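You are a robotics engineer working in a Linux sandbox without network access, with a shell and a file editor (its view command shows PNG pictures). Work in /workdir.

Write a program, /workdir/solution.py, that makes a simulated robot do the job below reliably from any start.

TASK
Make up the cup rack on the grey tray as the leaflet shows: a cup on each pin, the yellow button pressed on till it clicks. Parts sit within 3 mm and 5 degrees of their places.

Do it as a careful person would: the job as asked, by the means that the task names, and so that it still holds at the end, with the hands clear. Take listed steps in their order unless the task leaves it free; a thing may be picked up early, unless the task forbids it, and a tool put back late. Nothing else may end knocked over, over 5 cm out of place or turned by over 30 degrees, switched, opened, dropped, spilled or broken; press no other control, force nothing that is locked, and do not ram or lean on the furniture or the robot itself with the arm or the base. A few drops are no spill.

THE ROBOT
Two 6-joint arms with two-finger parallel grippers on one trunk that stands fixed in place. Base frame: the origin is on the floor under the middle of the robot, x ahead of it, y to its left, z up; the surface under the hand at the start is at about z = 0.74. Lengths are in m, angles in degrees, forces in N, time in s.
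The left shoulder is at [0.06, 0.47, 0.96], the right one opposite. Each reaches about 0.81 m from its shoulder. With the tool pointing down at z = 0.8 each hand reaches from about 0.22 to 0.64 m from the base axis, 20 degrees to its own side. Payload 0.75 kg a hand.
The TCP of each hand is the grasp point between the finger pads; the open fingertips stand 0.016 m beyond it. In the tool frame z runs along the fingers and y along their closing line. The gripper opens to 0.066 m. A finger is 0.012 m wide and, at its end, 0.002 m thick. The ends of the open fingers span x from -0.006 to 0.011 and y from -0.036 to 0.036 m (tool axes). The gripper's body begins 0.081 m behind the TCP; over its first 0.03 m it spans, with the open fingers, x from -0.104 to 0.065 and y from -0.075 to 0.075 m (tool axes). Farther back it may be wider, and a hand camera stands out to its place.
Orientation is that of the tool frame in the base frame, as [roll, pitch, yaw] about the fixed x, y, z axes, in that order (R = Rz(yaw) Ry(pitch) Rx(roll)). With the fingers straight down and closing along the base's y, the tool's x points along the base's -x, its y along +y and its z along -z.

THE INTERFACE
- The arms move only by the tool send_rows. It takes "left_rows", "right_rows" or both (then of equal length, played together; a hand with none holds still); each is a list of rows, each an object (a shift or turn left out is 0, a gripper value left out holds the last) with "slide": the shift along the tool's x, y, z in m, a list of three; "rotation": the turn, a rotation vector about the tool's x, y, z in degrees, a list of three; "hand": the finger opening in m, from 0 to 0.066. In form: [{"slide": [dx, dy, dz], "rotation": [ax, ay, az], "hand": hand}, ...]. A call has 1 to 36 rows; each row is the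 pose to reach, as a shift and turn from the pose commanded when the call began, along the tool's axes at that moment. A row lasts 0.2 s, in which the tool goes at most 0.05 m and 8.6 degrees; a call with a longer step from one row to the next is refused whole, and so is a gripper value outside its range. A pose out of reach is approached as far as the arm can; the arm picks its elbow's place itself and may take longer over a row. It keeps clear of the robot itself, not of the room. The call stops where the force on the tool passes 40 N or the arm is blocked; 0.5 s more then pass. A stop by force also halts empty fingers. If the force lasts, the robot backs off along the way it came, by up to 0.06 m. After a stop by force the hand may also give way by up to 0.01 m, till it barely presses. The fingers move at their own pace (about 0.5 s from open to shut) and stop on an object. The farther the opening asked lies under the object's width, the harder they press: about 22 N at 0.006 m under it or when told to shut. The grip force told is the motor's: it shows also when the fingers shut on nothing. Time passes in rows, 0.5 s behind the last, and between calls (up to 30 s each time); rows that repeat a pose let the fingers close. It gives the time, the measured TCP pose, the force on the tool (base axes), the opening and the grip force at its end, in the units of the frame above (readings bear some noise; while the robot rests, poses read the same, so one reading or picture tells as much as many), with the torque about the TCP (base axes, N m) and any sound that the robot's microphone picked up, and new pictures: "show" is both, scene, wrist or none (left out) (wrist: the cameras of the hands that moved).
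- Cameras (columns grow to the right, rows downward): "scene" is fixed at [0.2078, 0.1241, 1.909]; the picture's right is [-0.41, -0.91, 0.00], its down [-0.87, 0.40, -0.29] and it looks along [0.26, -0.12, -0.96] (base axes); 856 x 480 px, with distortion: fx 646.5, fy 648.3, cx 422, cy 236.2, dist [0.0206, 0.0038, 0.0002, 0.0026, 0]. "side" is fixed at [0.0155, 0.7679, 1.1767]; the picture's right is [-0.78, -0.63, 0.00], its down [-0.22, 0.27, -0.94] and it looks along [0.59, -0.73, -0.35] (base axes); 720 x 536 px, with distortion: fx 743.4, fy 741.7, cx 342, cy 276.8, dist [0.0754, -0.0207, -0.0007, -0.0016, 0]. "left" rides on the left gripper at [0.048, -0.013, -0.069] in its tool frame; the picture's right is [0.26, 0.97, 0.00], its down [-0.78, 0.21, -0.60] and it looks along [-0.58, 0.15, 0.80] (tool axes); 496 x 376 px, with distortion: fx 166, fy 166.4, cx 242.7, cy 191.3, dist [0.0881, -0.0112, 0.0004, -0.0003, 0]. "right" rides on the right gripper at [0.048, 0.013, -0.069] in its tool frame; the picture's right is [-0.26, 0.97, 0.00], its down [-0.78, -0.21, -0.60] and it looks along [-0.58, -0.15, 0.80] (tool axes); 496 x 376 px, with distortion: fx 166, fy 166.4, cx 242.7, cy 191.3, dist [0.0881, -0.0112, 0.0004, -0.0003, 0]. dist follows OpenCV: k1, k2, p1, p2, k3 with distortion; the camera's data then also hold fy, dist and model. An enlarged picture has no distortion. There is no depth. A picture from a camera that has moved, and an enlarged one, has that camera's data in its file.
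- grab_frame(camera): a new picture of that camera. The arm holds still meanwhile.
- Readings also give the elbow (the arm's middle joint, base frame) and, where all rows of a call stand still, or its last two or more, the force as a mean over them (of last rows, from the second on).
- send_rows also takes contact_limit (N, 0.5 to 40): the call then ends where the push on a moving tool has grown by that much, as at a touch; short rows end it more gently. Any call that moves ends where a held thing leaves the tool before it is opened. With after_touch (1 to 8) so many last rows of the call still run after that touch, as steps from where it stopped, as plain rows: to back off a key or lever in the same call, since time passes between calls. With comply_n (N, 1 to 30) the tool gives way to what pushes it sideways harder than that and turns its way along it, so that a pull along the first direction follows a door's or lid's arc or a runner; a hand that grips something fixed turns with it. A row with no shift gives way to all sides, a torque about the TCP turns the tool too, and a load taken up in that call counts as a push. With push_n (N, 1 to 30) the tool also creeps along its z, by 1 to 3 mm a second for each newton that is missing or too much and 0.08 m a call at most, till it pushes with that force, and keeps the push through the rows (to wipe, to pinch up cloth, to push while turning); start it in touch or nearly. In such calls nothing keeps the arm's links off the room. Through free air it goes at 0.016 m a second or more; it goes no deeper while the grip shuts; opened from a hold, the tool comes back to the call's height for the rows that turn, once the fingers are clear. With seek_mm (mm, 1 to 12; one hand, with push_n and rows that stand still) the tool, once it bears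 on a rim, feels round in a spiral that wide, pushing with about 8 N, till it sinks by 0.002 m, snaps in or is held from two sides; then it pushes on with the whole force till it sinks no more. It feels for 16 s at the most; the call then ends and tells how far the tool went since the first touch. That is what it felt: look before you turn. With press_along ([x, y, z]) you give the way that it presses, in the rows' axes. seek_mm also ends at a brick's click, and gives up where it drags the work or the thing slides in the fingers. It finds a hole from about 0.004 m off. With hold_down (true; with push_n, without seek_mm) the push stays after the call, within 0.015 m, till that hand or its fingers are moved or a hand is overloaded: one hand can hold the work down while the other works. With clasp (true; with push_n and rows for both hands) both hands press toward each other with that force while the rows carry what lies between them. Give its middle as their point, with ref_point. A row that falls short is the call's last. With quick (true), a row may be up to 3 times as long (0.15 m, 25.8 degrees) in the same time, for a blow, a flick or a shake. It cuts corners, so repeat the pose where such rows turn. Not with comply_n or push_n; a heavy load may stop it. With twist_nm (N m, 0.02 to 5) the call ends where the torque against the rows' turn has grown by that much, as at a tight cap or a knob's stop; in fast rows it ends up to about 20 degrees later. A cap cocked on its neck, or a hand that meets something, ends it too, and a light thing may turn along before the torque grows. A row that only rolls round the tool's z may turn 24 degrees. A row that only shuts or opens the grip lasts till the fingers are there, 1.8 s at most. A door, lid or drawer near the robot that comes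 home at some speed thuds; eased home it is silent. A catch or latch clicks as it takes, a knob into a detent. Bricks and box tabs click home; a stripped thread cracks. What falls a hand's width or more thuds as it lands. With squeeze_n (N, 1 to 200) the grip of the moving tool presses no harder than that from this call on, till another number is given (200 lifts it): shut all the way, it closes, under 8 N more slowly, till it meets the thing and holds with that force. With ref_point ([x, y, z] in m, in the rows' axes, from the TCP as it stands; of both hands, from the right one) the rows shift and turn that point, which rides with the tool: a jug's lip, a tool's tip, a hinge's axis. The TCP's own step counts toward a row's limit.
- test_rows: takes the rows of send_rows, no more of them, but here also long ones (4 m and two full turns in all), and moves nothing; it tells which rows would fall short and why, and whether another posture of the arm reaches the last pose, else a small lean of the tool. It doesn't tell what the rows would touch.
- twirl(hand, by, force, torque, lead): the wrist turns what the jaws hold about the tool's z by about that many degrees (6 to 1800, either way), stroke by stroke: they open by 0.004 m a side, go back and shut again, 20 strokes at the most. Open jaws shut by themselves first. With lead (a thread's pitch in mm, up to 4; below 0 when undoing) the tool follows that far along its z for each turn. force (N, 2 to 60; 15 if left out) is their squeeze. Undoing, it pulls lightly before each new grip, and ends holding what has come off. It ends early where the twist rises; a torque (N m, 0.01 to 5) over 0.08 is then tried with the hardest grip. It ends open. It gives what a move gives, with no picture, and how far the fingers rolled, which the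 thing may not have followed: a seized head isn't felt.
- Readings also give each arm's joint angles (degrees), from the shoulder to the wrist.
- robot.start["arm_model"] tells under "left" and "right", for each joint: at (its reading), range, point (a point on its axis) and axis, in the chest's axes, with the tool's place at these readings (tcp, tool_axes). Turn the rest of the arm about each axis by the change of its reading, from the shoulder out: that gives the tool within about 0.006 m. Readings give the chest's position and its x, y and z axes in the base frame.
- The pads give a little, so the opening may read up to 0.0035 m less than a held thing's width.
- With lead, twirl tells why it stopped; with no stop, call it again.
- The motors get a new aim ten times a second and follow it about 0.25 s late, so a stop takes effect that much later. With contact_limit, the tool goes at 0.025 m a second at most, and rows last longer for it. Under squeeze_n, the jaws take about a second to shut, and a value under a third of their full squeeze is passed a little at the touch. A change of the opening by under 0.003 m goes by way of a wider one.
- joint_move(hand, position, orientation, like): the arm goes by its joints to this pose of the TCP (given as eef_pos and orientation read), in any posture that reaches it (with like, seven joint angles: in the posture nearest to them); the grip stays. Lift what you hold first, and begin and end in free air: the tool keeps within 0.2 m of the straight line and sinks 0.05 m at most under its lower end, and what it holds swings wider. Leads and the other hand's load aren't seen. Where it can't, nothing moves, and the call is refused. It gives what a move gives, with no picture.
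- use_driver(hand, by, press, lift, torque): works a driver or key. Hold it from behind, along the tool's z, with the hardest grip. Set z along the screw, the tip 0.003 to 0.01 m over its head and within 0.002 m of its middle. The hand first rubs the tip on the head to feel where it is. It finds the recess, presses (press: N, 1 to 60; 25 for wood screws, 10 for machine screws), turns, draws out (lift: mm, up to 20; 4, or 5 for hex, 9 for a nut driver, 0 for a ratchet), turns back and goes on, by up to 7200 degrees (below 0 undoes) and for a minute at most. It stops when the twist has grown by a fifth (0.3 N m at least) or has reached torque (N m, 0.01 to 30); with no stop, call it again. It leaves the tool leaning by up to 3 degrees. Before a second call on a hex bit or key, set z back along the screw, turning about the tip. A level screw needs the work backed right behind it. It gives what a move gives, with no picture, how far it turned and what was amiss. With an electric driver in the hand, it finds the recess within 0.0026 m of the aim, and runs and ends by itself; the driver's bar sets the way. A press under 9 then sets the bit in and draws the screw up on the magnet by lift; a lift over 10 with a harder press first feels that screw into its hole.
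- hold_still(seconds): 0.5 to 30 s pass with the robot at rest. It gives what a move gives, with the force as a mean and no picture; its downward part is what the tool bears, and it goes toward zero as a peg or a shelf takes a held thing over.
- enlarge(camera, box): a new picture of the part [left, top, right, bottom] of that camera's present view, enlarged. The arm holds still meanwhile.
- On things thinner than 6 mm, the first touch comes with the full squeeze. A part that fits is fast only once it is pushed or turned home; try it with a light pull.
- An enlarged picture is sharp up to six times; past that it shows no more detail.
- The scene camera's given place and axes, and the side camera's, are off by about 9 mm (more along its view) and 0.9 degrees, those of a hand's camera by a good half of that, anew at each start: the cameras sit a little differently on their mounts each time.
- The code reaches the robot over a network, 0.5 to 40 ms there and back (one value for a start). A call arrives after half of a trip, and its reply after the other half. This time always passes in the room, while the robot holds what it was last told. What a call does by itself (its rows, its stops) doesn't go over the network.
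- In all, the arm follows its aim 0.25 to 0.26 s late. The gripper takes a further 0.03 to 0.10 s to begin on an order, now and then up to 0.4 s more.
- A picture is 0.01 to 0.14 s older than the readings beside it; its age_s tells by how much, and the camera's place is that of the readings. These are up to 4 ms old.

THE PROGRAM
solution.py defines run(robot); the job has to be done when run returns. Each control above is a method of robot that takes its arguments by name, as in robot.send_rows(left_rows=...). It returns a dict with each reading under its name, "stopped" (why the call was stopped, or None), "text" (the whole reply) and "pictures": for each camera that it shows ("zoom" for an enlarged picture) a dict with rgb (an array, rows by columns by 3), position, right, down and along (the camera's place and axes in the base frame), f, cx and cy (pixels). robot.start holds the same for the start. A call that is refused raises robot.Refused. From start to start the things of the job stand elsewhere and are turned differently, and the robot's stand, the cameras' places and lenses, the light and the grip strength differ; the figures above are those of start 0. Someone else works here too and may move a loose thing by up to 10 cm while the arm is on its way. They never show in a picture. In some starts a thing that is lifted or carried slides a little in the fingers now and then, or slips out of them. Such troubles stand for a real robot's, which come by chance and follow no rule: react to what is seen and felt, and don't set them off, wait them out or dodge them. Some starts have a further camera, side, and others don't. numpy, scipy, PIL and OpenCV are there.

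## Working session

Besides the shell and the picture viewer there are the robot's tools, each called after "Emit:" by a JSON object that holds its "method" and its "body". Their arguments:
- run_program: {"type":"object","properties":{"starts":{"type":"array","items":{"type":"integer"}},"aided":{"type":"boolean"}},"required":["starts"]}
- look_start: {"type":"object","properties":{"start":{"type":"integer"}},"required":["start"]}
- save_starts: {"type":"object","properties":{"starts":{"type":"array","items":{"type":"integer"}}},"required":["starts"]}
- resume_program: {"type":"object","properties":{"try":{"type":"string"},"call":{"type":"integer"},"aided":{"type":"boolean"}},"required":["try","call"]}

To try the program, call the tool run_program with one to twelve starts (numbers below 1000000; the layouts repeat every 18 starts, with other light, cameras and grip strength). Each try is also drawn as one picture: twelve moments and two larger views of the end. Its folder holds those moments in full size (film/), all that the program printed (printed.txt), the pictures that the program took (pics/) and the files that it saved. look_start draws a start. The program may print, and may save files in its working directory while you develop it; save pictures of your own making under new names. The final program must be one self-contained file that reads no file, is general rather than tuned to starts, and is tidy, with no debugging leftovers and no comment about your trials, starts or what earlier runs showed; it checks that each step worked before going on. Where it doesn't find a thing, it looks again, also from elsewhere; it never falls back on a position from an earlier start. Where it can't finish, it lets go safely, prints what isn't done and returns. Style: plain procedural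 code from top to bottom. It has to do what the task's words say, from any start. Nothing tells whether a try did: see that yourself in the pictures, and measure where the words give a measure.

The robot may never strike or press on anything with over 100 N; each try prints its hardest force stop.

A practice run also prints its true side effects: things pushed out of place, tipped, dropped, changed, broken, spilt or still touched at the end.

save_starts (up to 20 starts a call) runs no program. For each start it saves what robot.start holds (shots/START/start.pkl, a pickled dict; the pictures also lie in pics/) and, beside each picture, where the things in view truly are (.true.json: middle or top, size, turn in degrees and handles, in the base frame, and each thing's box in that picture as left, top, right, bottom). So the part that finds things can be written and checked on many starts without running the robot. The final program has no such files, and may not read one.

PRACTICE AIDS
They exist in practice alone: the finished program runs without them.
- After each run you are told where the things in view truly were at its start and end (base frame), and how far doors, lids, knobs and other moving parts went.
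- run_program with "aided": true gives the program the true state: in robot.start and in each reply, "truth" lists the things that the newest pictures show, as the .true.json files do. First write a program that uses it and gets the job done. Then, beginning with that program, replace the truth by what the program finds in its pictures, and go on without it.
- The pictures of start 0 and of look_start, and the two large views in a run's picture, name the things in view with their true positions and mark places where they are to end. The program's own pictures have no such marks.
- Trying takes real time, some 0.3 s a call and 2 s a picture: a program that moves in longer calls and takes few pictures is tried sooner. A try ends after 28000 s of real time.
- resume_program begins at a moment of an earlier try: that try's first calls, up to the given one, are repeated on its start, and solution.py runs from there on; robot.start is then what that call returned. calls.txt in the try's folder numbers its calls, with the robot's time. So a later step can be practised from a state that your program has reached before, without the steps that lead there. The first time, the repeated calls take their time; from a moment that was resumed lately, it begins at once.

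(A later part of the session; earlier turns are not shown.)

```bash
cd /workdir; cat src/g_plan.py
```

```text
# ---------------------------------------------------------------- keeping clear, and choosing grips

def skin(solids, spacing):
    """Points all over the faces of some solids."""
    points = []
    for part in solids:
        for triangle in part["corners"][ConvexHull(part["corners"]).simplices]:
            count = int(2 * length(triangle - np.roll(triangle, 1, 0)).max() / spacing) + 1
            mix = [(a, b, count - a - b) for a in range(count + 1) for b in range(count + 1 - a)]
            points.append(np.array(mix) / count @ triangle)
    points = np.vstack([part["corners"] for part in solids] + points)
    return points[np.unique(np.round(points / spacing), axis=0, return_index=True)[1]]


SKINS = {kind: skin(SHAPES[kind]["solids"], (14 if kind in (*HANDS, "forearm") else 8) * MM)
         for kind in ("left", "right", "forearm", "finger+", "finger-", "bar", "pin", "cup", "button")}


def gap(points, spare=(), reach=0.05):
    """For each set of points, how far it is from the nearest standing thing."""
    flat = points.reshape(-1, 3).astype(np.float32)
    least = np.minimum(4 * (flat[:, 2] - TABLE), reach)
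    low = np.flatnonzero(flat[:, 2] < TABLE + 0.33)
    x, y, z = flat[low].T.copy()
    for name in standing():
        if name in spare:
            continue
        frame, solids = where(name), SHAPES[BODIES[name]["kind"]]["solids"]
        corners = carry(frame, np.vstack([part["corners"] for part in solids]))
        start, end = corners.min(0) - reach, corners.max(0) + reach
        near = low[(z < end[2]) & (x > start[0]) & (x < end[0]) & (y > start[1]) & (y < end[1])]
        local = carry(inverse(frame), flat[near])
        for part in solids if len(near) else ():
            least[near] = np.minimum(least[near], (local @ part["planes"][:, :3].T + part["planes"][:, 3]).max(1))
    return least.reshape(points.shape[:-1]).min(-1)


def clearance(hand, joints, width, spare=()):
    """For each set of joint angles, the room that arm, hand and load have; the fingers may touch `spare`."""
    frames = true_pose(hand, joints)
    forearms = frames @ pose(-HAND_LENGTH * UP, turn("ZY", -joints[..., 5], -joints[..., 4]))
    near = [SKINS["finger+"] + (0, width / 2, 0), SKINS["finger-"] - (0, width / 2, 0)]
    load = ARMS[hand]["holds"]
    if load and load not in spare:
        near.append(carry(BODIES[load]["pose"], SKINS[BODIES[load]["kind"]]))
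    body = np.minimum(gap(carry(frames, SKINS[hand])), gap(carry(forearms, SKINS["forearm"])))
    return np.minimum(gap(carry(frames, np.vstack(near)), spare), np.maximum(body - 5 * MM, 0.4 * body))


def leg_costs(hand, starts, ends, width, count):
    """What straight moves of the joints cost, by their length and by how near they come to things."""
    joints = np.linspace(starts, ends, count)
    frames = true_pose(hand, joints.reshape(-1, 6)).reshape(count, -1, 4, 4)
    room = clearance(hand, joints.reshape(-1, 6), width).reshape(count, -1)
    load = ARMS[hand]["holds"]
    lowest = (frames @ BODIES[load]["pose"] if load else frames)[..., 2, 3]
    toll = 1 + 12 * np.clip(1 - room / 0.045, 0, 2) ** 2 + 3 * np.clip((TABLE + 0.13 - lowest) / 0.05, 0, 1)
    steps = length(np.diff(frames[..., :3, 3], axis=0)) + 0.001 * np.abs(ends - starts).max(-1) / count
    least = np.minimum(np.minimum(room[0], room[-1]) - 2 * MM, 8 * MM)
    return (steps * (toll[1:] + toll[:-1]) / 2).sum(0) + 100 * (room.min(0) < least) + 100 * (room[-1] < -2 * MM)


def ways_out(hand, joints, width):
    """The cheapest few stops above and behind a pose, with what it costs to get there."""
    frame = true_pose(hand, joints)
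    inward = unit((SHOULDER[hand] - frame[:3, 3]) * (1, 1, 0))
    shifts = [up * UP + back * inward + side * np.cross(UP, inward) for up in (0, 0.035, 0.075, 0.115, 0.16, 0.2)
              for back, side in ((0, 0), (0.03, 0), (0.07, 0), (0.13, 0), (0.06, 0.06), (0.06, -0.06))]
    stops = joints_for(hand, shifted(frame, np.array(shifts)))
    stops = np.vstack([joints, stops[leeway(hand, stops) > 0]])
    return stops, leg_costs(hand, np.broadcast_to(joints, stops.shape), stops, width, 9)


def travel(robot, hand, goal, width=None, anyway=False):
    """Takes the hand to a pose by a way that keeps clear of everything known, or `anyway` by the best there is."""
    if not ARMS[hand]["aim known"]:
        renew_aim(robot, hand)
    opening = READING[hand + "_grip_width"] if width is None else max(width, READING[hand + "_grip_width"])
    start, end = ARMS[hand]["joints"], joints_for(hand, goal)
    (outs, out_costs), (ins, in_costs) = ways_out(hand, start, opening), ways_out(hand, end, opening)
    first, second = np.indices((len(outs), len(ins))).reshape(2, -1)
    known = out_costs[first] + in_costs[second]
    places = [true_pose(hand, stops)[:, :3, 3] for stops in (outs, ins)]
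    span = length(places[0][first] - places[1][second])
    lower = np.minimum(places[0][first, 2], places[1][second, 2])
    levels = TABLE + np.arange(0, 0.37, 0.04)
    tried = np.unique(np.argsort(known + span + 500 * np.clip(levels[:, None] - lower, 0, None))[:, :4])
    costs = known[tried] + leg_costs(hand, outs[first[tried]], ins[second[tried]], opening, 24)
    best = tried[costs.argmin()]
    if costs.min() > 100 and not anyway:
        return False
    return follow(robot, hand, [outs[first[best]], ins[second[best]], end], width=width)


def park(robot, hand):
    side = np.sign(SHOULDER[hand][1])
    goal = pose(SHOULDER[hand] + (0.09, 0.3 * side, 0.11), tool_axes(73 * side, 10))
    return length(where(hand)[:3, 3] - goal[:3, 3]) < 0.05 or any(travel(robot, hand, goal, None, True) for _ in range(3))


# For each kind of part, in the leaflet's order and in mm: its width and height, the heights at which it
# may be held (the best first), the opening to come with, how far out the pads meet its axis, how far it is
# lifted before it is carried off, how deep it goes into its seat and how well it has to be centred for
# that; in N what the hand bears while it carries the part and once that rests in its seat; and the tilt
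# of its axis when it lies on its side.
FIGURES = ("width", "top", "holds", "opening", "pad", "lift", "depth", "within", "weight", "rests", "lies")
PARTS = {"bar": dict(zip(FIGURES, (40, 18, (10,), 56, 15, 32, 22, 1.5, 6.5, 5, 90))),
         "button": dict(zip(FIGURES, (26, 16, (10, 6), 46, 13, 40, 9, 0.7, 0, 0, 90))),
         "pin": dict(zip(FIGURES, (16, 143, (88, 100, 112, 122), 36, 9, 50, 17, 0.6, 0.6, -1, 95.6))),
         "cup": dict(zip(FIGURES, (40, 88, (56, 76, 37), 58, 9, 40, 85, 1.0, 0.3, -2, 92)))}
SETBACKS = Counter()


def pad(kind):
    """The point between the fingers that is brought to a part's axis."""
    return pose(np.array([3.4, 0, PARTS[kind]["pad"]]) * MM)


def grip_pose(kind, axes, height):
    """The hand's pose in the frame of a part."""
    return pose(height * MM * UP, axes) @ inverse(pad(kind))


def stand_off(kind, height):
    """The hand's step back along its fingers to where it is well clear of a part."""
    return pose((0, 0, -(PARTS[kind]["top"] - height + 38) * MM))


def reach_costs(hand, frames):
    joints = joints_for(hand, frames)
    room = leeway(hand, joints)
    costs = 3 * np.exp(-room / 4) + 6 * np.clip(-room, 0, None) + np.clip(np.abs(joints[..., 3]) - 30, 0, None) / 40
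    return np.where(room > -1.8, costs, np.inf)


def station_costs(hand, kind, frames, height, rise, spare, most=6):
    """What it costs to have the hand at each pose, with the way in along the fingers and the way up."""
    ways = np.stack([frames, frames @ stand_off(kind, height), raised(frames, rise)])
    costs = reach_costs(hand, ways).max(0)
    order = np.argsort(costs)
    chosen = order[np.isfinite(costs[order])][:most]
    out = np.full(len(frames), np.inf)
    if len(chosen):
        ways = np.concatenate([ways, [frames @ twist(untwist(stand_off(kind, height)) / 2)]])[:, chosen]
        room = clearance(hand, joints_for(hand, ways).reshape(-1, 6), PARTS[kind]["opening"] * MM, spare)
        room = room.reshape(4, -1).min(0)
        squeeze = 6 * np.exp(-room / (5 * MM)) + 10 * np.clip(1 - room / (2 * MM), 0, None)
        out[chosen] = np.where(room > -0.5 * MM, costs[chosen] + squeeze, np.inf)
    return out


def facing(grip):
    """The direction, in a part's frame, in which a grip points across the part's axis."""
    return heading(grip[:3, 2] - 0.3 * grip[:3, 0])


def round_station(hand, name, frame, rise, grip):
    """The best turn of a grip about a round part's axis for holding the part at a pose, with its cost."""
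    kind = BODIES[name]["kind"]
    offsets = np.r_[0, np.outer((3, 7, 12, 17, 23, 30, 37, 45, 53, 61, 70, 80), (1, -1)).ravel()]
    easiest = 0.1 * unit((frame[:3, 3] - SHOULDER[hand]) * (1, 1, 0)) - UP * (20 < tilt(frame) < 160)
    grips = pose(axes=turn("z", heading(easiest @ frame[:3, :3]) - facing(grip) + offsets)) @ grip
    before = dict(BODIES[name])
    attach(name, None, frame)
    costs = station_costs(hand, kind, frame @ grips, (grip @ pad(kind))[2, 3] / MM, rise, [name], len(offsets))
    BODIES[name].update(before)
    costs += np.abs(offsets) / 100
    return costs.min(), grips[costs.argmin()]


def take_station(hand, name, origin, lean, height):
    """The best grip for taking a round part, with its cost. In a tight spot the button may be taken a little askew."""
    kind, best = BODIES[name]["kind"], (np.inf, None)
    for roll in (0, 4, -4, 8, -8) if kind == "button" else (0,):
        if best[0] > 2 + abs(roll) / 4:
            grip = grip_pose(kind, tool_axes(0, lean, roll), height)
            cost, grip = round_station(hand, name, origin, PARTS[kind]["lift"] * MM, grip)
            best = min(best, (cost + abs(roll) / 4, grip), key=itemgetter(0))
    return best


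def round_options(kind, ends):
    """The leans of the fingers against a part's axis that suit both its poses, and the heights; the easiest first.

    At a lean below zero the camera is on the other side of the fingers. That serves for fallen parts.
    """
    tilts, options = np.array([tilt(frame) for frame in ends]), []
    for lean in (5, 12, 20, 27, 33, 37, 41, 44, 47, 51, *range(55, 180, 6)):
        slants = np.abs(lean - tilts)
        cost = (np.abs(slants - 20) / 50 + np.clip(slants - 33, 0, None) / 8).sum()
        for sign in (1, -1) if tilts.max() > 20 else (1,):
            options += [(cost + 0.4 * rank + (sign < 0), sign * lean, height, tuple(slants))
                        for rank, height in enumerate(PARTS[kind]["holds"]) if slants.max() < 56]
    return sorted(options)


def seat_pose(seat):
    """A seat is a body, or None for the table, and a pose in that body's frame."""
    parent, local = seat
    return local if parent is None else where(parent) @ local


def depth_of(kind, seat):
    """How far a part goes down into or onto a seat."""
    return PARTS[kind]["depth"] * MM if seat[0] else 0


def in_range(hand, frame, slant):
    return length((frame[:3, 3] - SHOULDER[hand])[:2]) < 0.61 + 0.21 * np.sin(np.radians(slant))


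def plan_round(name, origin, seats, tolls=None):
    """The cheapest way for one hand to take a round part from a pose to one of some seats, which may each cost a toll."""
    kind, best = BODIES[name]["kind"], {"cost": np.inf}
    goals = sorted(zip(tolls or [0] * len(seats), map(seat_pose, seats), seats), key=itemgetter(0))
    for base, lean, height, slants in round_options(kind, (origin, goals[0][1])) if goals else ():
        grip = grip_pose(kind, tool_axes(0, lean), height)
        for hand in HANDS:
            cost = base + SETBACKS[name, hand] + 2 * SETBACKS[name, hand, lean]
            near = [goal for goal in goals if in_range(hand, goal[1], slants[1]) and cost + goal[0] < best["cost"] - 0.3]
            if not near or not in_range(hand, origin, slants[0]):
                continue
            take_cost, take_grip = take_station(hand, name, origin, lean, height)
            for toll, frame, seat in near:
                if cost + take_cost + toll < best["cost"] - 0.2:
                    put_cost, hold = round_station(hand, name, frame, depth_of(kind, seat) + 20 * MM, grip)
                    if cost + take_cost + toll + put_cost < best["cost"]:
                        best = {"cost": cost + take_cost + toll + put_cost, "hand": hand, "name": name, "seat": seat,
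                                "height": height, "lean": lean, "grip": take_grip, "hold": hold}
    return best


# At long reach the bar is as much as a shoulder can raise. So the hand may close on it a little
# askew, and it tips the bar onto its near edge, which brings the arm in, before it takes the weight.

SIDES, LEANS = (values.ravel() for values in np.meshgrid((90, -90), (10, 20, 28, 35, 40, 45)))
SKEWS, ROLLS = (values.ravel() for values in np.meshgrid((-4, 0, 4), np.arange(-12, 13, 4)))
TIPS = np.arange(-36, 37, 6)
BAR_HOLDS = grip_pose("bar", tool_axes(SIDES, LEANS), 10)
BAR_GRIPS = pose(10 * MM * UP, turn("zy", SKEWS, ROLLS)) @ pose(-10 * MM * UP) @ BAR_HOLDS[:, None]
BAR_EDGES = np.sign(TIPS)[:, None] * (20 * MM, 0, 0)
BAR_TIPS = pose(BAR_EDGES, turn("y", TIPS)) @ pose(-BAR_EDGES)
HOLD_COSTS = np.abs(LEANS - 20) / 25 + np.clip(LEANS - 35, 0, None) / 5
GRIP_COSTS = SKEWS ** 2 / 16 + ROLLS ** 2 / 50
TIP_COSTS = TIPS ** 2 / 900


def strain_costs(hand, frames):
    """What it costs to bear the bar at each pose, by its moment and the arm's about the shoulder."""
    elbow, wrist, tool = arm_chain(hand, joints_for(hand, frames))
    moment = sum(weight * length((point - SHOULDER[hand])[..., :2])
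                 for weight, point in ((8.5, elbow), (7.9, wrist), (11, tool[..., :3, 3])))
    return reach_costs(hand, frames) + np.exp((moment - 13.1) / 0.35)


def rough_bar_costs(hand, origins, goal):
    """For each origin and hold, what carrying the bar would cost with nothing in the way."""
    origins = origins[..., None, None, :, :]
    return (HOLD_COSTS + strain_costs(hand, raised(goal, 0.035) @ BAR_HOLDS)
            + (GRIP_COSTS + reach_costs(hand, origins @ BAR_GRIPS)).min(-1)
            + (TIP_COSTS + strain_costs(hand, origins @ BAR_TIPS @ BAR_HOLDS[:, None])).min(-1))


def bar_station(hand, frame, grips, rise, most=8):
    before = dict(BODIES["bar"])
    attach("bar", None, frame)
    costs = station_costs(hand, "bar", frame @ grips, 10, rise, ["bar"], most)
    BODIES["bar"].update(before)
    return costs


def plan_bar(origin, goal):
    """The cheapest way for one hand to carry the bar from one pose to another."""
    best = {"cost": np.inf}
    options = [(cost + SETBACKS["bar", hand, LEANS[k]], hand, k)
               for hand in HANDS for k, cost in enumerate(rough_bar_costs(hand, origin, goal))]
    for cost, hand, k in sorted(options)[:6]:
        if cost >= best["cost"]:
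            break
        hold, tipped = BAR_HOLDS[k], origin @ BAR_TIPS @ BAR_HOLDS[k]
        room = clearance(hand, joints_for(hand, tipped), 0.04, ["bar"])
        tips = np.where(room > 2 * MM, TIP_COSTS + strain_costs(hand, tipped) + 6 * np.exp(-room / (5 * MM)), np.inf)
        grips = GRIP_COSTS + bar_station(hand, origin, BAR_GRIPS[k], 0)
        cost = (HOLD_COSTS[k] + tips.min() + grips.min() + strain_costs(hand, raised(goal, 0.035) @ hold)
                + bar_station(hand, goal, hold[None], 0.035)[0] + SETBACKS["bar", hand, LEANS[k]])
        if cost < best["cost"]:
            best = {"cost": cost, "hand": hand, "name": "bar", "height": 10, "lean": LEANS[k], "hold": hold,
                    "grip": BAR_GRIPS[k, grips.argmin()], "tip": BAR_TIPS[tips.argmin()]}
    return best


def plan_hook(origin, end):
    """The cheapest way to keep the corners of the open fingertips in two of the bar's holes from one pose to another."""
    side, lean, along = (values.ravel() for values in np.meshgrid((0, 180), (15, 22, 28, 34, 40), (-105, -35, 35, 105)))
    grips = pose(np.c_[0 * along, along, 0 * along + 14] * MM, tool_axes(side, lean)) @ pose((-8.3 * MM, 0, -16 * MM))
    way = origin @ twist(np.linspace(0, 1, 9)[:, None] * untwist(inverse(origin) @ end))
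    plans = []
    for hand in HANDS:
        room = clearance(hand, joints_for(hand, way[:, None] @ grips).reshape(-1, 6), OPEN, ["bar"]).reshape(9, -1).min(0)
        costs = np.abs(lean - 22) / 25 + np.abs(along) / 70 + np.where(room > 5 * MM, 9 * np.exp(-room / (8 * MM)), np.inf)
        costs += sum(bar_station(hand, frame, grips, 0, len(grips)) for frame in (origin, end))
        plans.append({"cost": costs.min(), "hand": hand, "name": "bar", "height": 10, "grip": grips[costs.argmin()]})
    return min(plans, key=itemgetter("cost"))


def plan_slide(goal, limit):
    """Where to slide the bar, and how, so that it can be taken to its goal for less than the limit."""
    origin = where("bar")
    x, y, yaw = (values.ravel() for values in np.meshgrid(np.arange(-0.12, 0.05, 0.008), np.arange(-0.15, 0.16, 0.025),
                                                         np.arange(-16, 17, 4)))
    steps = np.c_[x, y, np.zeros((len(x), 3)), np.radians(yaw)]
    ways = origin @ twist(np.linspace(0.25, 1, 4)[:, None, None] * steps)
    outline = SKINS["bar"][(np.abs(SKINS["bar"][:, 2] - 0.012) < 0.004)][::2]
    room = gap(carry(ways, outline), ["bar"])
    free = (room.min(0) > min(gap(carry(origin, outline)[None], ["bar"])[0] - MM, 9 * MM)) & (room[-1] > 11 * MM)
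    ends, toll = ways[-1, free], (8 * np.hypot(x, y) + np.abs(yaw) / 16 + 3 * np.exp(-room[-1] / 0.008))[free]
    rough = toll + np.min([rough_bar_costs(hand, ends, goal).min(-1) for hand in HANDS], 0)
    best = {"cost": limit}
    for k in np.argsort(rough)[:150]:
        cost = toll[k] + plan_bar(ends[k], goal)["cost"] if rough[k] < best["cost"] else np.inf
        if cost < best["cost"]:
            plan = plan_hook(origin, ends[k])
            cost += max(plan["cost"] - 5, 0) / 2
            if cost < best["cost"]:
                best = dict(plan, cost=cost, end=ends[k])
    return best
```

```bash
cd /workdir; cat src/h_handle.py
```

```text
# ---------------------------------------------------------------- taking and setting down

def corners_of(name, frame=None):
    corners = np.vstack([part["corners"] for part in SHAPES[BODIES[name]["kind"]]["solids"]])
    return carry(where(name) if frame is None else frame, corners)


def miss(hand, goal, point):
    """How far a point of the hand is from where it would be with the hand at the goal."""
    return carry(where(hand), point) - carry(goal, point)


def trim(robot, hand, point, target, within):
    """Brings a point of the hand sideways to a target, by small steps of the two joints that follow most finely."""
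    arm, pair = ARMS[hand], np.eye(6)[[0, 4]]
    for _ in range(10):
        places = carry(true_pose(hand, arm["joints"] + np.vstack([0.01 * pair, np.zeros(6)])), [point])[:, 0, :2]
        error, rates = target[:2] - places[2], (places[:2] - places[2]) / 0.01
        if length(error) < within or not arm["aim known"]:
            break
        step = np.clip(np.linalg.solve(rates @ rates.T + (0.6 * MM) ** 2 * np.eye(2), rates @ error), -1, 1)
        step *= np.abs(step) > (0.025, 0.07)
        way = np.r_[np.sign(step[0]) or arm["way"][0], arm["way"][1:]]
        aim = arm_joints(hand, arm["aim"]) + 0.8 * step @ pair + (way - arm["way"]) * PLAY
        send(robot, hand, arm_chain(hand, np.array([aim] * 2))[2])
        arm.update(way=way, lag=arm["lag"] + (aim_for(hand, arm["joints"], way) - aim) * pair.sum(0))


def steer(robot, hand, goal, point, within, height=2 * MM):
    """Takes the hand to a pose, with one point of it sideways within that distance of where it should be."""
    for _ in range(3):
        glide(robot, hand, goal, 0.012)
        error = miss(hand, goal, point)
        if abs(error[2]) < height and length(error[:2]) < 5 * MM:
            break
    trim(robot, hand, point, carry(goal, point), within)


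def holding(hand, kind):
    return abs(READING[hand + "_grip_width"] / MM - PARTS[kind]["width"] - 1) < 6


def see_load(hand, views):
    """Finds how the held part lies in the fingers, through which it may have slid; tells whether it was found."""
    name = ARMS[hand]["holds"]
    before, grip = BODIES[name]["pose"], where(hand) @ pad(BODIES[name]["kind"])
    near = slack_about(name, grip, slack((2, 0.6, 2), (1.5, 4, 1.5)))
    far = slack_about(name, grip, slack((5, 1, 5), (3, 10, 3)))
    best, frame = 0.46, before
    for spread, tries in ((near, 2000), (near + slack((0, 0, 18), 0), 6000), (far + slack((0, 0, 12), 0), 12000)):
        if best < 0.68:
            BODIES[name]["pose"] = before
            share = overall(locate(views, [name], {name: spread}, 0.72, 3, tries)[0])
            if share > best + 0.04:
                best, frame = share, BODIES[name]["pose"]
    BODIES[name]["pose"] = frame
    return best > 0.5


def see_part(robot, hand, name, give):
    """Looks at a standing part with a hand's camera; tells whether it is there."""
    views = hand_views(robot, hand, None if name == "bar" else corners_of(name))
    matches = sight(hand, views, name, looseness(name, give))
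    return name in matches and matches[name][1] > 0.5


def approach(robot, plan, opening):
    """Brings the open hand to its planned pose on a part, looking twice; tells whether the part is there."""
    hand, name, grip = plan["hand"], plan["name"], plan["grip"]
    kind = BODIES[name]["kind"]
    back, middle = stand_off(kind, plan["height"]), pad(kind)[:3, 3]
    if not park(robot, HANDS[hand == "left"]) or not travel(robot, hand, where(name) @ grip @ back, opening):
        return False
    if not see_part(robot, hand, name, 4):
        return False
    joints = joints_for(hand, where(name) @ grip)
    if leeway(hand, joints) < -5 or clearance(hand, joints[None], opening, [name])[0] < -MM:
        return False
    steer(robot, hand, where(name) @ grip @ twist(0.8 * untwist(back)), middle, 3 * MM, 4 * MM)
    glide(robot, hand, where(name) @ grip @ pose((0, 0, -11 * MM)))
    if not see_part(robot, hand, name, 1.5):
        glide(robot, hand, where(hand) @ back)
        return False
    steer(robot, hand, where(name) @ grip @ pose((0, 0, -6 * MM * ("end" in plan))), middle, 1.3 * MM, 1.5 * MM)
    return True


def pick(robot, plan):
    """Takes a part as planned and lifts it; gives the seat that it came from, if it is in the hand."""
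    hand, name = plan["hand"], plan["name"]
    kind = BODIES[name]["kind"]
    if not approach(robot, plan, PARTS[kind]["opening"] * MM):
        return None
    resting, home = where(name), (BODIES[name]["parent"], BODIES[name]["pose"])
    set_grip(robot, hand, 0)
    if holding(hand, kind):
        start = where(hand)
        attach(name, hand, start @ inverse(plan["hold"]))
        ARMS[hand]["holds"] = name
        if kind == "bar":
            start = resting @ plan["tip"] @ plan["hold"]
            ARMS[hand]["bears"] = 2
            glide(robot, hand, start, free=False)
        ARMS[hand]["bears"] = PARTS[kind]["weight"]
        any(glide(robot, hand, raised(start, PARTS[kind]["lift"] * MM), 0.006) for _ in range(3))
        if holding(hand, kind):
            return home
        attach(name, home[0], resting)
    let_go(robot, hand, plan)
    return None


def slide_bar(robot, plan):
    """Draws the bar over the table with the fingertips in two of its holes."""
    hand = plan["hand"]
    if not approach(robot, plan, OPEN):
        return False
    glide(robot, hand, where("bar") @ plan["grip"], 0.005, free=False)
    ARMS[hand]["bears"] = -4
    glide(robot, hand, where("bar") @ plan["grip"], 0.005, free=False)
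    attach("bar", hand)
    glide(robot, hand, plan["end"] @ plan["grip"], 0.008, free=False)
    attach("bar", None, pose((*where("bar")[:2, 3], TABLE), turn("z", heading(where("bar")[:3, 0]))))
    ARMS[hand]["bears"] = 0
    glide(robot, hand, raised(where(hand), 0.015), 0.008, free=False)
    glide(robot, hand, where(hand) @ pose((0, 0, -0.035)))
    return see_part(robot, hand, "bar", 8)


def over_seat(hand, seat, height):
    """The hand's pose that has its load at a height over a seat."""
    return raised(seat_pose(seat), height) @ inverse(BODIES[ARMS[hand]["holds"]]["pose"])


def height_over(name, seat):
    return where(name)[2, 3] - seat_pose(seat)[2, 3]


def off_seat(name, seat):
    """How far a part is from its seat: the bar by the height of its ends, the others by their feet."""
    if name == "bar":
        return np.abs(carry(inverse(seat_pose(seat)) @ where(name), [(0, -0.17, 0), (0, 0.17, 0)])[:, 2]).max()
    return length(where(name)[:3, 3] - seat_pose(seat)[:3, 3])


def look_over(robot, hand, seat):
    """Finds the held part in the hand and the hand over the seat; tells whether the seat is there."""
    name = ARMS[hand]["holds"]
    kind = BODIES[name]["kind"]
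    around = carry(seat_pose(seat), [(x, y, depth_of(kind, seat)) for x in (-0.03, 0.03) for y in (-0.03, 0.03)])
    views = hand_views(robot, hand, None if kind == "bar" else np.vstack([around, where(name)[:3, 3]]))
    if not see_load(hand, views):
        return False
    root = lineage(seat[0])[-1] if seat[0] else None
    matches = sight(hand, views, root, slack((1.5, 1.5, 0), (0, 0, 0.5)))
    return not root or (overall({name: matches.get(name, (0, 0)) for name in with_riders(root)}) > 0.5
                        and matches.get(seat[0], (0, 1))[1] > 0.3)


def centre(robot, hand, seat):
    """Brings the held part, by sight, to just over the mouth of its seat; tells whether it is there."""
    name = ARMS[hand]["holds"]
    kind = BODIES[name]["kind"]
    within = PARTS[kind]["within"] * MM if seat[0] else 4 * MM
    for height, allowed in ((12 * MM, 3 * within), (4 * MM, within)):
        if not holding(hand, kind) or not look_over(robot, hand, seat):
            return False
        steer(robot, hand, over_seat(hand, seat, depth_of(kind, seat) + height), BODIES[name]["pose"][:3, 3],
              allowed, 2 * MM + height / 4)
    return True


def slip_on(robot, hand, seat):
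    """Lets a cup down its pin to just over the flange, without leaning on the pin; tells whether it got there."""
    name = ARMS[hand]["holds"]
    for height in (40 * MM, 6 * MM):
        inside = (depth_of("cup", seat) - height) / 2 * UP
        steer(robot, hand, over_seat(hand, seat, height), carry(BODIES[name]["pose"], inside), MM, 6 * MM)
        look_over(robot, hand, seat)
    trim(robot, hand, carry(BODIES[name]["pose"], inside), seat_pose(seat)[:3, 3], MM)
    return off_seat(name, seat) < 15 * MM


def set_down(robot, hand, seat):
    """Rests the held part lightly in or on its seat; tells whether it is seen to be there."""
    name = ARMS[hand]["holds"]
    kind = BODIES[name]["kind"]
    if depth_of(kind, seat) > 20 * MM:
        glide(robot, hand, over_seat(hand, seat, 4 * MM), 0.01, free=False)
    ARMS[hand]["bears"] = PARTS[kind]["rests"]
    glide(robot, hand, over_seat(hand, seat, -3 * MM), 0.003, free=False)
    look_over(robot, hand, seat)
    return off_seat(name, seat) < (6 if seat[0] else 18) * MM


def lower(robot, hand, seat):
    """Brings the held part down into or onto its seat; tells whether it is seen to be there."""
    name = ARMS[hand]["holds"]
    kind = BODIES[name]["kind"]
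    depth, blind = depth_of(kind, seat), 0
    finish = slip_on if kind == "cup" and seat[0] else set_down
    for _ in range(6):
        if not centre(robot, hand, seat):
            blind += 1
        else:
            glide(robot, hand, over_seat(hand, seat, max(depth - 11 * MM, -2 * MM)), 0.005, free=False)
            entered = height_over(name, seat) < (depth - 5 * MM if seat[0] else 15 * MM)
            if entered and finish(robot, hand, seat) and holding(hand, kind):
                return True
        if not holding(hand, kind):
            break
        ARMS[hand]["bears"] = PARTS[kind]["weight"]
        glide(robot, hand, raised(where(hand), depth + (14 + 20 * blind) * MM - height_over(name, seat)), 0.008)
        if blind > 1:
            break
    return False


def plumb(robot, hand, seat):
    """A pin that is let go aslant rocks back and shakes the rack; so it is first set quite upright in a light grip."""
    name = ARMS[hand]["holds"]
    set_grip(robot, hand, 0, squeeze_n=1)
    for _ in range(3):
        look_over(robot, hand, seat)
        held = carry(BODIES[name]["pose"], (inverse(BODIES[name]["pose"]) @ pad("pin"))[2, 3] * UP)
        mouth = (carry(where(name), depth_of("pin", seat) * UP) + seat_pose(seat)[:3, 3]) / 2
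        if length((carry(where(hand), held) - mouth)[:2]) < 0.7 * MM:
            break
        trim(robot, hand, held, mouth, 0.45 * MM)


def press(robot, hand, seat):
    """Pushes the held button down, harder and harder, till it clicks; tells whether it did."""
    goal = shifted(where(hand), seat_pose(seat)[:3, 3] - where("button")[:3, 3] - 2 * MM * UP)
    for push in range(3, 22, 3):
        if not clicked():
            ARMS[hand]["bears"] = -push
            glide(robot, hand, goal, 0.005, free=False)
    return clicked()


def clicked():
    return bool(SOUNDS) and SOUNDS[-1] != "pop"


def let_go(robot, hand, plan):
    """Takes the load off the arm, opens the fingers by stages, so that nothing is jolted, and backs off."""
    kind = BODIES[plan["name"]]["kind"]
    if abs(ARMS[hand]["bears"]) > 4:
        ARMS[hand]["bears"] = 0
        glide(robot, hand, where(hand), 0.008, free=False)
    if holding(hand, kind):
        set_grip(robot, hand, set_grip(robot, hand, 0, squeeze_n=1) + 4 * MM)
    set_grip(robot, hand, (PARTS[kind]["opening"] - 3) * MM, squeeze_n=200)
    ARMS[hand].update(holds=None, bears=0)
    glide(robot, hand, where(hand) @ stand_off(kind, plan["height"]), 0.012)


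def spin_for(hand, seat, planned):
    """Chooses, for the way in which a round part really lies in the hand, from which side to set it down."""
    name = ARMS[hand]["holds"]
    held = inverse(BODIES[name]["pose"])
    cost, grip = round_station(hand, name, seat_pose(seat), depth_of(BODIES[name]["kind"], seat) + 20 * MM, held)
    if not np.isfinite(cost):
        grip = pose(axes=turn("z", facing(planned) - facing(held))) @ held
    BODIES[name]["pose"] = inverse(grip)


def put(robot, hand, seat, planned):
    """Carries the held part to a seat and sets it there, still held; tells whether that worked."""
    kind = BODIES[ARMS[hand]["holds"]]["kind"]
    for _ in range(4):
        if not holding(hand, kind):
            break
        see_load(hand, hand_views(robot, hand))
        if kind in ROUND:
            spin_for(hand, seat, planned)
        if travel(robot, hand, over_seat(hand, seat, depth_of(kind, seat) + 24 * MM)):
            return lower(robot, hand, seat)
    return False


def is_seated(robot, hand, name, seat):
    """Looks whether a part that was let go lies as it should; if not, it counts as loose where it is."""
    if not seat[0]:
        see_part(robot, hand, name, 3)
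        return True
    views = hand_views(robot, hand, None if name == "bar" else corners_of(name))
    matches = sight(hand, views, name, slack((1.5, 1.5, 4), (1, 1, 0.5)))
    if name in matches and matches[name][1] > 0.5 and off_seat(name, seat) > 4 * MM:
        attach(name, None)
        return False
    attach(name, seat[0], seat_pose(seat))
    return True


def move_part(robot, plan, seat):
    """Takes a part to a seat, or else back to where it came from; tells whether it got to the seat."""
    hand, name = plan["hand"], plan["name"]
    home = pick(robot, plan)
    if not home:
        return False
    SOUNDS.clear()
    done = put(robot, hand, seat, plan["hold"]) and (name != "button" or not seat[0] or press(robot, hand, seat))
    if not done and holding(hand, BODIES[name]["kind"]):
        seat = home
        put(robot, hand, home, plan["grip"])
    if not holding(hand, BODIES[name]["kind"]):
        attach(name, None, NOWHERE)
        let_go(robot, hand, plan)
        return False
    if BODIES[name]["kind"] == "pin" and seat[0]:
        plumb(robot, hand, seat)
    attach(name, seat[0], seat_pose(seat))
    let_go(robot, hand, plan)
    return is_seated(robot, hand, name, seat) and done
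```

```bash
cd /workdir; cat src/i_survey.py src/j_job.py
```

```text
# ---------------------------------------------------------------- finding things on the table

CELL = 2.5 * MM
LAST_SEEN = {}
GRID = np.stack(np.meshgrid(np.arange(0.18, 0.84, CELL), np.arange(-0.8, 0.8, CELL), TABLE), -1)[:, :, 0]


def set_up_things(robot):
    add_body("scene camera", None, camera_pose(robot.start["pictures"]["scene"]))
    add_body("stand", "stand", pose(TABLE * UP))
    for name in ("tray", "leaflet", "bar", "block", "button"):
        add_body(name, name, NOWHERE)
    for number, (parent, frame) in enumerate(sockets(), 1):
        add_body(f"pin {number}", "pin", frame, parent)
        add_body(f"cup {number}", "cup", NOWHERE)


def from_above(view, height):
    """A view as it would look from straight above, for what lies at one height over the table."""
    if ("above", height) not in view:
        pixels = project(view, carry(inverse(where(view["camera"])), GRID + height * UP))
        view["above", height] = {"image": colours(view["image"], pixels), "valid": in_picture(view, pixels)}
    return view["above", height]


def yellowness(rgb):
    return (rgb[..., :2].min(-1) - rgb[..., 2]) / (rgb.sum(-1) + 20)


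def right_colour(flat, kind):
    """Where in a view from above the colour suits the top of a kind of thing."""
    rgb = flat["image"]
    usual = np.median(rgb[flat["valid"]].mean(-1)) if flat["valid"].any() else 0
    if kind == "bar":
        return cv2.dilate(rgb.mean(-1), np.ones((9, 9))) < usual
    if kind == "cup":
        whiteness = cv2.dilate(2 * rgb.min(-1) - rgb.max(-1), np.ones((7, 7)))
        return cv2.erode(whiteness, np.ones((5, 5))) > 0.9 * usual
    if kind == "button":
        yellow = yellowness(rgb)
        around = cv2.circle(np.zeros((21, 21), np.uint8), (10, 10), 10, 1)
        return cv2.erode(yellow, np.ones((5, 5))) > np.maximum(1.5 * cv2.dilate(yellow, around), 0.15)
    return True


def scan(view, kind, count):
    """The likeliest poses for a kind of thing that stands on the table, by its level top edges."""
    rows = SHAPES[kind]["edges"]
    rows = rows[(np.abs(rows[:, 5]) < 0.01) & (np.maximum(rows[:, 8], rows[:, 11]) > 0.9)]
    rows = rows[np.searchsorted(np.cumsum(rows[:, 15]), (np.arange(90) + 0.5) / 90 * rows[:, 15].sum())]
    heights = np.round(rows[:, 2] / (8 * MM)) * 8 * MM
    border, maps, round_part = 80, {}, kind in ("cup", "button")
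    for height in set(heights):
        flat = from_above(view, height)
        maps[height] = np.pad(edge_maps(flat, 2 - round_part) * flat["valid"],
                              ((0, 0), (border, border), (border, border)))
    normals = np.cross(UP, rows[:, 3:6])
    signs = np.sign((normals * rows[:, 12:15]).sum(1).round(6))
    angles = np.arctan2(normals[:, 1], normals[:, 0]) + np.pi * (signs < 0)
    best, yaws = np.zeros(GRID.shape[:2], np.float32), np.zeros(GRID.shape[:2])
    for yaw in (0,) if round_part else range(-90, 90, 2):
        layers = np.round((angles + np.radians(yaw)) * 6 / np.pi).astype(int) % 12 + 12 * (signs == 0)
        cells = np.round(rows[:, :3] @ turn("z", yaw).T / CELL).astype(int) + border
        score = np.zeros_like(best)
        for height, layer, (x, y, _) in zip(heights, layers, cells):
            score += maps[height][layer, y:y + len(best), x:x + best.shape[1]]
        best, yaws = np.maximum(best, score), np.where(score > best, yaw, yaws)
    best *= right_colour(from_above(view, heights[0]), kind)
    peaks = np.argwhere((best > 0) & (best == cv2.dilate(best, np.ones((11, 11)))))
    peaks = sorted(map(tuple, peaks), key=lambda peak: -best[peak])[:count]
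    return [pose(GRID[peak], turn("z", yaws[peak])) for peak in peaks]


def find(view, name, frames):
    """Tries a lost thing at each of some poses, and leaves it where it matches the view best, if well enough."""
    kind, names = BODIES[name]["kind"], with_riders(name)
    camera = BODIES[view["camera"]]["pose"]
    planar = {name: slack((4, 4, 0), (0, 0, 2))}
    best, best_frame = 0.73 if kind == "cup" else 0.6, NOWHERE
    for frame in frames:
        attach(name, None, frame)
        if gap(raised(frame, 0.01)[None, None, :3, 3], names)[0] < 0.008:
            continue
        shown = fit([view], names, planar)[0][name][0]
        frame = where(name)
        share = overall(fit([view], names, {**planar, view["camera"]: slack((0, 0, 12), 0)}, (2, 1.5, 1.5))[0])
        BODIES[view["camera"]]["pose"] = camera
        if share > best and shown > {"button": 5, "cup": 12}.get(kind, 40):
            best, best_frame = share, frame
    attach(name, None, best_frame)


def find_lost(view):
    """Seeks every lost thing that stands on the table."""
    for kind in ("tray", "leaflet", "block", "bar", "button", "cup"):
        names = [name for name in named(kind) if lost(name) and not BODIES[name]["parent"]]
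        if names and kind != "leaflet":
            frames = scan(view, kind, 16 if kind == "cup" else 8)
            if kind in ("tray", "block"):
                frames += [frame @ pose(axes=turn("z", 180)) for frame in frames]
            for name in names:
                find(view, name, frames)
        elif names and not lost("tray"):
            attach("leaflet", None, where("tray") @ pose((0.19, 0, 0)))
            find(view, "leaflet", search(view, names, "leaflet", slack((45, 90, 0), (0, 0, 4)), 4, 30000))


def laid(kind, place, azimuth, angle):
    """A round part's pose on the table, with its middle over a place and its axis tilted toward an azimuth."""
    frame = pose(place, turn("ZY", azimuth, angle)) @ pose(-PARTS[kind]["top"] / 2 * MM * UP)
    return raised(frame, TABLE - carry(frame, SKINS[kind])[:, 2].min())


def changed_places(view):
    """Where on the table the scene differs from the last one in which no part was missing or fallen."""
    change = cv2.GaussianBlur(length(view["image"] - LAST_SEEN["image"]), (0, 0), 1)
    flat = from_above({**view, "image": (change > 20).astype(np.float32)}, 15 * MM)
    amount = cv2.GaussianBlur(flat["image"] * flat["valid"], (0, 0), 8)
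    peaks = np.argwhere((amount > 0.1) & (amount == cv2.dilate(amount, np.ones((33, 33)))))
    return [GRID[peak] for peak in sorted(map(tuple, peaks), key=lambda peak: -amount[peak])[:6]]


def settle(name, eye):
    """Moves a part along the line of sight till it rests on the table or on other things; on its side it may tip."""
    figures, middle, skin_points = PARTS[BODIES[name]["kind"]], middle_of(name), SKINS[BODIES[name]["kind"]]
    if on_its_side(name):
        angles, heights, overlap = figures["lies"] + np.arange(-36, 37, 3), np.arange(10, 70, 1.5), 3 * MM
    else:
        angles, heights, overlap = 180 * fallen(name), figures["top"] / 2 + np.arange(0, 45, 0.5), 0.6 * MM
    angles, heights = (values.ravel() for values in np.meshgrid(angles, heights))
    ray = eye - middle[:3, 3]
    frames = pose(middle[:3, 3] + (TABLE + heights * MM - middle[2, 3])[:, None] * ray / ray[2],
                  turn("ZY", heading(middle[:3, 2]), angles)) @ pose(-figures["top"] / 2 * MM * UP)
    free = gap(carry(frames, skin_points[::2]), [name], 0.005) > -overlap
    costs = np.where(free, heights + 0.2 * np.abs(angles - tilt(middle)), np.inf)
    attach(name, None, frames[costs.argmin()] if free.any() else NOWHERE)


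def try_pose(view, name, frame, thorough):
    """Fits a lost part from a rough pose; gives how well it matches there, and the pose."""
    attach(name, None, frame)
    if thorough:
        locate([view], [name], {name: looseness(name, 7)}, 0.9, 3, 4000)
    if thorough or not on_its_side(name):
        settle(name, where(view["camera"])[:3, 3])
    shown, share = fit([view], [name], {name: looseness(name, 2 if thorough else 5)}, (6, 4, 3, 2, 1.5, 1.5))[0][name]
    if name == "button":
        pixels = project(view, carry(inverse(where(view["camera"])) @ where(name), SKINS[name]))
        share *= np.median(yellowness(colours(view["image"], pixels))) > 0.12
    return share * min(shown / (0.6 * PARTS[BODIES[name]["kind"]]["top"] + 10), 1), where(name)


def rough_poses(view, name, place):
    """The likeliest poses of a lost part near a place: on its side, upright or upside down."""
    kind = BODIES[name]["kind"]
    attitudes = [(azimuth, PARTS[kind]["lies"]) for azimuth in range(0, 360, 15)] + [(0, 0)] + [(0, 180)] * (kind != "pin")
    seeds = []
    for attitude in attitudes:
        attach(name, None, laid(kind, place, *attitude))
        spread, count = (slack((20, 20, 0), (0, 0, 6)), 1) if on_its_side(name) else (slack((30, 30, 0), 0), 6)
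        seeds += search(view, [name], name, slack_about(name, pose(place), spread), count, 1500 * count)
    return seeds


def find_fallen(robot, view):
    """Seeks the lost round parts, in any attitude, at the places where the scene has changed."""
    names = [name for name in missing() if BODIES[name]["kind"] in ROUND and not BODIES[name]["parent"]]
    places = changed_places(view) if names and LAST_SEEN else []
    closer = [(place, zoomed(robot, "scene", view, place[None], 3.5, 3.5)) for place in places]
    for name in names:
        rough = [(*try_pose(close, name, seed, False), close)
                 for place, close in closer for seed in rough_poses(close, name, place)]
        rough.sort(key=lambda entry: -entry[0])
        fine = [try_pose(close, name, frame, True) for _, frame, close in rough[:6]]
        attach(name, None, max(fine + [(0.55, NOWHERE)], key=itemgetter(0))[1])


def seats(kind):
    """Where the parts of a kind belong: on what, and at which pose in its frame. The outermost come first."""
    places = {"bar": [("tray", (0, 0, 20))], "button": [("tray", (*STUD, 18))],
              "pin": [("bar", (0, y, 1)) for y in HOLES],
              "cup": [(pin, (0, 0, 58)) for pin in named("pin") if BODIES[pin]["parent"] == "bar"]}[kind]
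    return sorted([(parent, pose(np.array(place) * MM)) for parent, place in places],
                  key=lambda seat: -abs(seat_pose(seat)[1, 3]))


def sockets():
    return [("block", pose(np.r_[socket, 13] * MM)) for socket in SOCKETS]


def sitter(seat):
    """The name of the part that is at a seat, if any."""
    return next((name for name, body in BODIES.items()
                 if body["parent"] == seat[0] and length(body["pose"][:3, 3] - seat[1][:3, 3]) < 0.01), None)


def shows(view, name, least, unseen):
    """Whether a view shows a thing about where it is taken to be; `unseen` is the answer where it is hidden."""
    before, rides = BODIES[name]["pose"], BODIES[name]["parent"] is not None
    shown, share = fit([view], [name], {name: looseness(name, 2) + slack(0, (rides, rides, 0))}, (5, 3, 2, 1.5, 1.5))[0][name]
    if rides or length(BODIES[name]["pose"][:3, 3] - before[:3, 3]) < 3 * MM:
        BODIES[name]["pose"] = before
    return share > least if shown > 5 else unseen


def check_riders(robot, view, root):
    """Checks the parts in the block or on the tray, and tries the lost ones at the empty places there."""
    close = zoomed(robot, "scene", view, np.vstack([corners_of(root), corners_of(root) + 0.14 * UP]), 2, 5)
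    free = {root: slack((3, 3, 0), (0, 0, 1.5)), "scene camera": slack((5, 5, 12), 0.2)}
    before = poses_of(free)
    fit([close], with_riders(root), free, (9, 7, 5, 3, 2, 1.5))
    for name in sorted(with_riders(root), key=lambda name: -len(lineage(name)))[:-1]:
        if len(with_riders(name)) == 1 and not shows(close, name, 0.33, True):
            attach(name, None, NOWHERE)
    for name in [name for kind in PARTS for name in named(kind) if lost(name) and not BODIES[name]["parent"]]:
        kind = BODIES[name]["kind"]
        for seat in seats(kind) + sockets() * (kind == "pin"):
            if lost(name) and root in lineage(seat[0]) and not sitter(seat):
                attach(name, seat[0], seat_pose(seat))
                if not shows(close, name, 0.47, False):
                    attach(name, None, NOWHERE)
    set_poses(before)


def look_from_above(robot):
    """Checks all that is known in the scene camera's picture, and seeks there what is not."""
    for hand in HANDS:
        park(robot, hand)
    view = make_view(take(robot.grab_frame(camera="scene"))["pictures"]["scene"], "scene camera")
    known = [name for name in standing() if name != "stand" and not BODIES[name]["parent"]]
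    if known:
        fit([view], known, {"scene camera": slack(2, 0.1)})
    for name in known:
        if not shows(view, name, 0.5, True):
            attach(name, None, NOWHERE)
    find_fallen(robot, view)
    find_lost(view)
    if not known:
        found = [name for name in standing() if name != "stand"]
        free = {name: slack((4, 4, 0), (0, 0, 2)) for name in found if not BODIES[name]["parent"]}
        fit([view], found, {"scene camera": slack((9, 9, 12), 0.9), **free}, (3, 2, 2, 1.5, 1.5, 1.5))
    for root in ("block", "tray"):
        if not lost(root):
            check_riders(robot, view, root)
    return view


def look_with_hand(robot, hand, swing):
    """Looks over the table from high up; tells whether the hand's camera and its place were found."""
    azimuth = swing * np.sign(SHOULDER[hand][1])
    goal = pose(SHOULDER[hand] + turn("z", azimuth) @ (0.38, 0, 0.04), tool_axes(azimuth, 10))
    if not park(robot, HANDS[hand == "left"]) or not travel(robot, hand, goal, OPEN):
        return False
    view = hand_views(robot, hand)[0]
    ARMS[hand]["camera found"] = ARMS[hand]["camera found"] or fit_camera_to_fingers(view, hand) > 0.8
    placed = ARMS[hand]["camera found"] and bool(sight(hand, [view]))
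    if placed or lost("tray"):
        find_lost(view)
    return placed


def missing():
    return [name for name in BODIES if lost(name) and name not in ("leaflet", "block")]


def survey(robot):
    """Looks over the table; while something is missing, also more closely and from the hands."""
    view = look_from_above(robot)
    for x, y in ((x, y) for y in (0, 0.3, -0.3, 0.6, -0.6) for x in (0.65, 0.35)):
        if missing():
            find_lost(zoomed(robot, "scene", view, np.array([(x, y, TABLE)]), 2.5, 2.5))
    for swing, hand in ((swing, hand) for swing in (-45, -5, -70) for hand in HANDS):
        if missing():
            look_with_hand(robot, hand, swing)
    if not LAST_SEEN or not missing() and not any(map(fallen, standing())):
        LAST_SEEN["image"] = view["image"]


# ---------------------------------------------------------------- the job

RELAY_COST = 5


def table_spots(name):
    """Free places on the table, between the two arms, as seats; the roomiest near the middle come first."""
    spots = np.array([(x, y, TABLE) for x in np.arange(0.27, 0.48, 0.04) for y in np.arange(-0.2, 0.21, 0.04)])
    room = gap(spots[:, None] + np.outer((0.015, 0.06), UP), [name], 0.06)
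    order = np.argsort(length(spots - (0.35, 0, TABLE)) - 5 * room)
    return [(None, pose(spot)) for spot in spots[order[room[order] > 0.04]]]


def cheapest(plans):
    return min([{"cost": np.inf}, *plans], key=itemgetter("cost"))


def plan_relay(names, relays, goals):
    """The first of two moves that take one of some like parts to a goal."""
    tolls = [RELAY_COST + plan_round(names[0], seat_pose(relay), goals)["cost"] for relay in relays]
    return cheapest(plan_round(name, where(name), relays, tolls) for name in names)


def plan_righting(name):
    """The move that stands a fallen part up, or else one that lays it so that the next move can."""
    kind, spots = BODIES[name]["kind"], table_spots(name)
    goals = spots[:36:3]
    if kind == "pin":
        goals = [seat for seat in seats(kind) * (undone()[0] == kind) + sockets() if not lost(seat[0]) and not sitter(seat)]
    best = plan_round(name, where(name), goals)
    if best["cost"] < RELAY_COST + 7:
        return best
    frames = [laid(kind, frame[:3, 3], azimuth, PARTS[kind]["lies"])
              for _, frame in spots[:24:6] for azimuth in range(0, 360, 45)]
    relays = [(None, frame) for frame in frames if gap(corners_of(name, raised(frame, 0.01))[None], [name])[0] > 0.02]
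    return cheapest([best, plan_relay([name], relays, goals)])


def plan_clearing():
    """A move to a free place for a cup that would be hard to get at behind the full rack, if there is one."""
    add_body("full rack", "full rack", pose(), "tray")
    cups = [name for name in named("cup") if not lost(name) and not fallen(name) and not BODIES[name]["parent"]]
    hard = [name for name in cups if plan_round(name, where(name), [(None, where(name))])["cost"] > 8 and SETBACKS[name] < 2]
    del BODIES["full rack"]
    return cheapest(plan_round(name, where(name), table_spots(name)[:3]) for name in hard)


def plan_next(kind):
    """The move that fills the outermost empty seat; where no hand reaches both ends, the first half of it."""
    order = seats(kind)
    if kind == "pin" and not any(map(sitter, order)):
        best = plan_clearing()
        if "hand" in best:
            SETBACKS[best["name"]] += 1
            return best
    first = next(number for number, seat in enumerate(order) if not sitter(seat))
    goal, later = order[first], order[first + 1:]
    loose = [name for name in named(kind) if not lost(name) and not fallen(name) and name not in map(sitter, order)]
    passing = [sitter(seat) for seat in later if kind == "pin" and sitter(seat)]
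    best = cheapest(plan_round(name, where(name), [goal]) for name in loose + passing)
    if best["cost"] < RELAY_COST + 2 or not loose:
        return best
    relays = [seat for seat in later[::-1] if not sitter(seat)][:2] if kind == "pin" else table_spots(loose[0])[:4]
    return cheapest([best, plan_relay(loose, relays, [goal])])


def mount_bar(robot):
    """Sets the bar into the cradles; where it lies too far off to be lifted, it is first drawn nearer."""
    seat = seats("bar")[0]
    if (where("bar")[:3, 1] @ where("tray")[:3, 1]) < 0:
        attach("bar", None, where("bar") @ pose(axes=turn("z", 180)))
    plan = plan_bar(where("bar"), seat_pose(seat))
    if plan["cost"] > 6 and SETBACKS["slides"] < 3:
        slide = plan_slide(seat_pose(seat), plan["cost"] - 1.5)
        if "end" in slide:
            SETBACKS["slides"] += 1
            return slide_bar(robot, slide)
    return try_plan(robot, dict(plan, seat=seat))


def try_plan(robot, plan):
    """Carries a plan out; one that fails is dearer the next time."""
    if "hand" not in plan:
        return False
    if move_part(robot, plan, plan["seat"]):
        return True
    SETBACKS.update([(plan["name"], plan["hand"]), (plan["name"], plan["hand"], plan["lean"])])
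    return False


def undone():
    """The kinds of part that are not all in their places, in the leaflet's order."""
    return [kind for kind in PARTS if sum(bool(sitter(seat)) for seat in seats(kind)) < len(named(kind))]


def next_step(robot):
    """Does the next thing that is due, with fallen parts first where they are in reach; tells whether it worked."""
    kind = undone()[0]
    if lost("tray"):
        return False
    plan = cheapest(plan_righting(name) for name in standing() if fallen(name))
    if plan["cost"] < 20:
        return try_plan(robot, plan)
    if kind == "bar":
        return not lost("bar") and mount_bar(robot)
    return try_plan(robot, cheapest([plan, plan_next(kind)]))


def run(robot):
    set_up_arms(robot)
    set_up_things(robot)
    look_from_above(robot)
    for hand in HANDS:
        any(look_with_hand(robot, hand, swing) for swing in (-42, -20, -60, 0))
    failures = 0
    for _ in range(60):
        survey(robot)
        if not undone() or failures > 6:
            break
        failures = 0 if next_step(robot) else failures + 1
    for hand in HANDS:
        park(robot, hand)
    for kind in undone():
        print(f"Not done: {len(named(kind)) - sum(bool(sitter(seat)) for seat in seats(kind))} x {kind} not in place.")
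```

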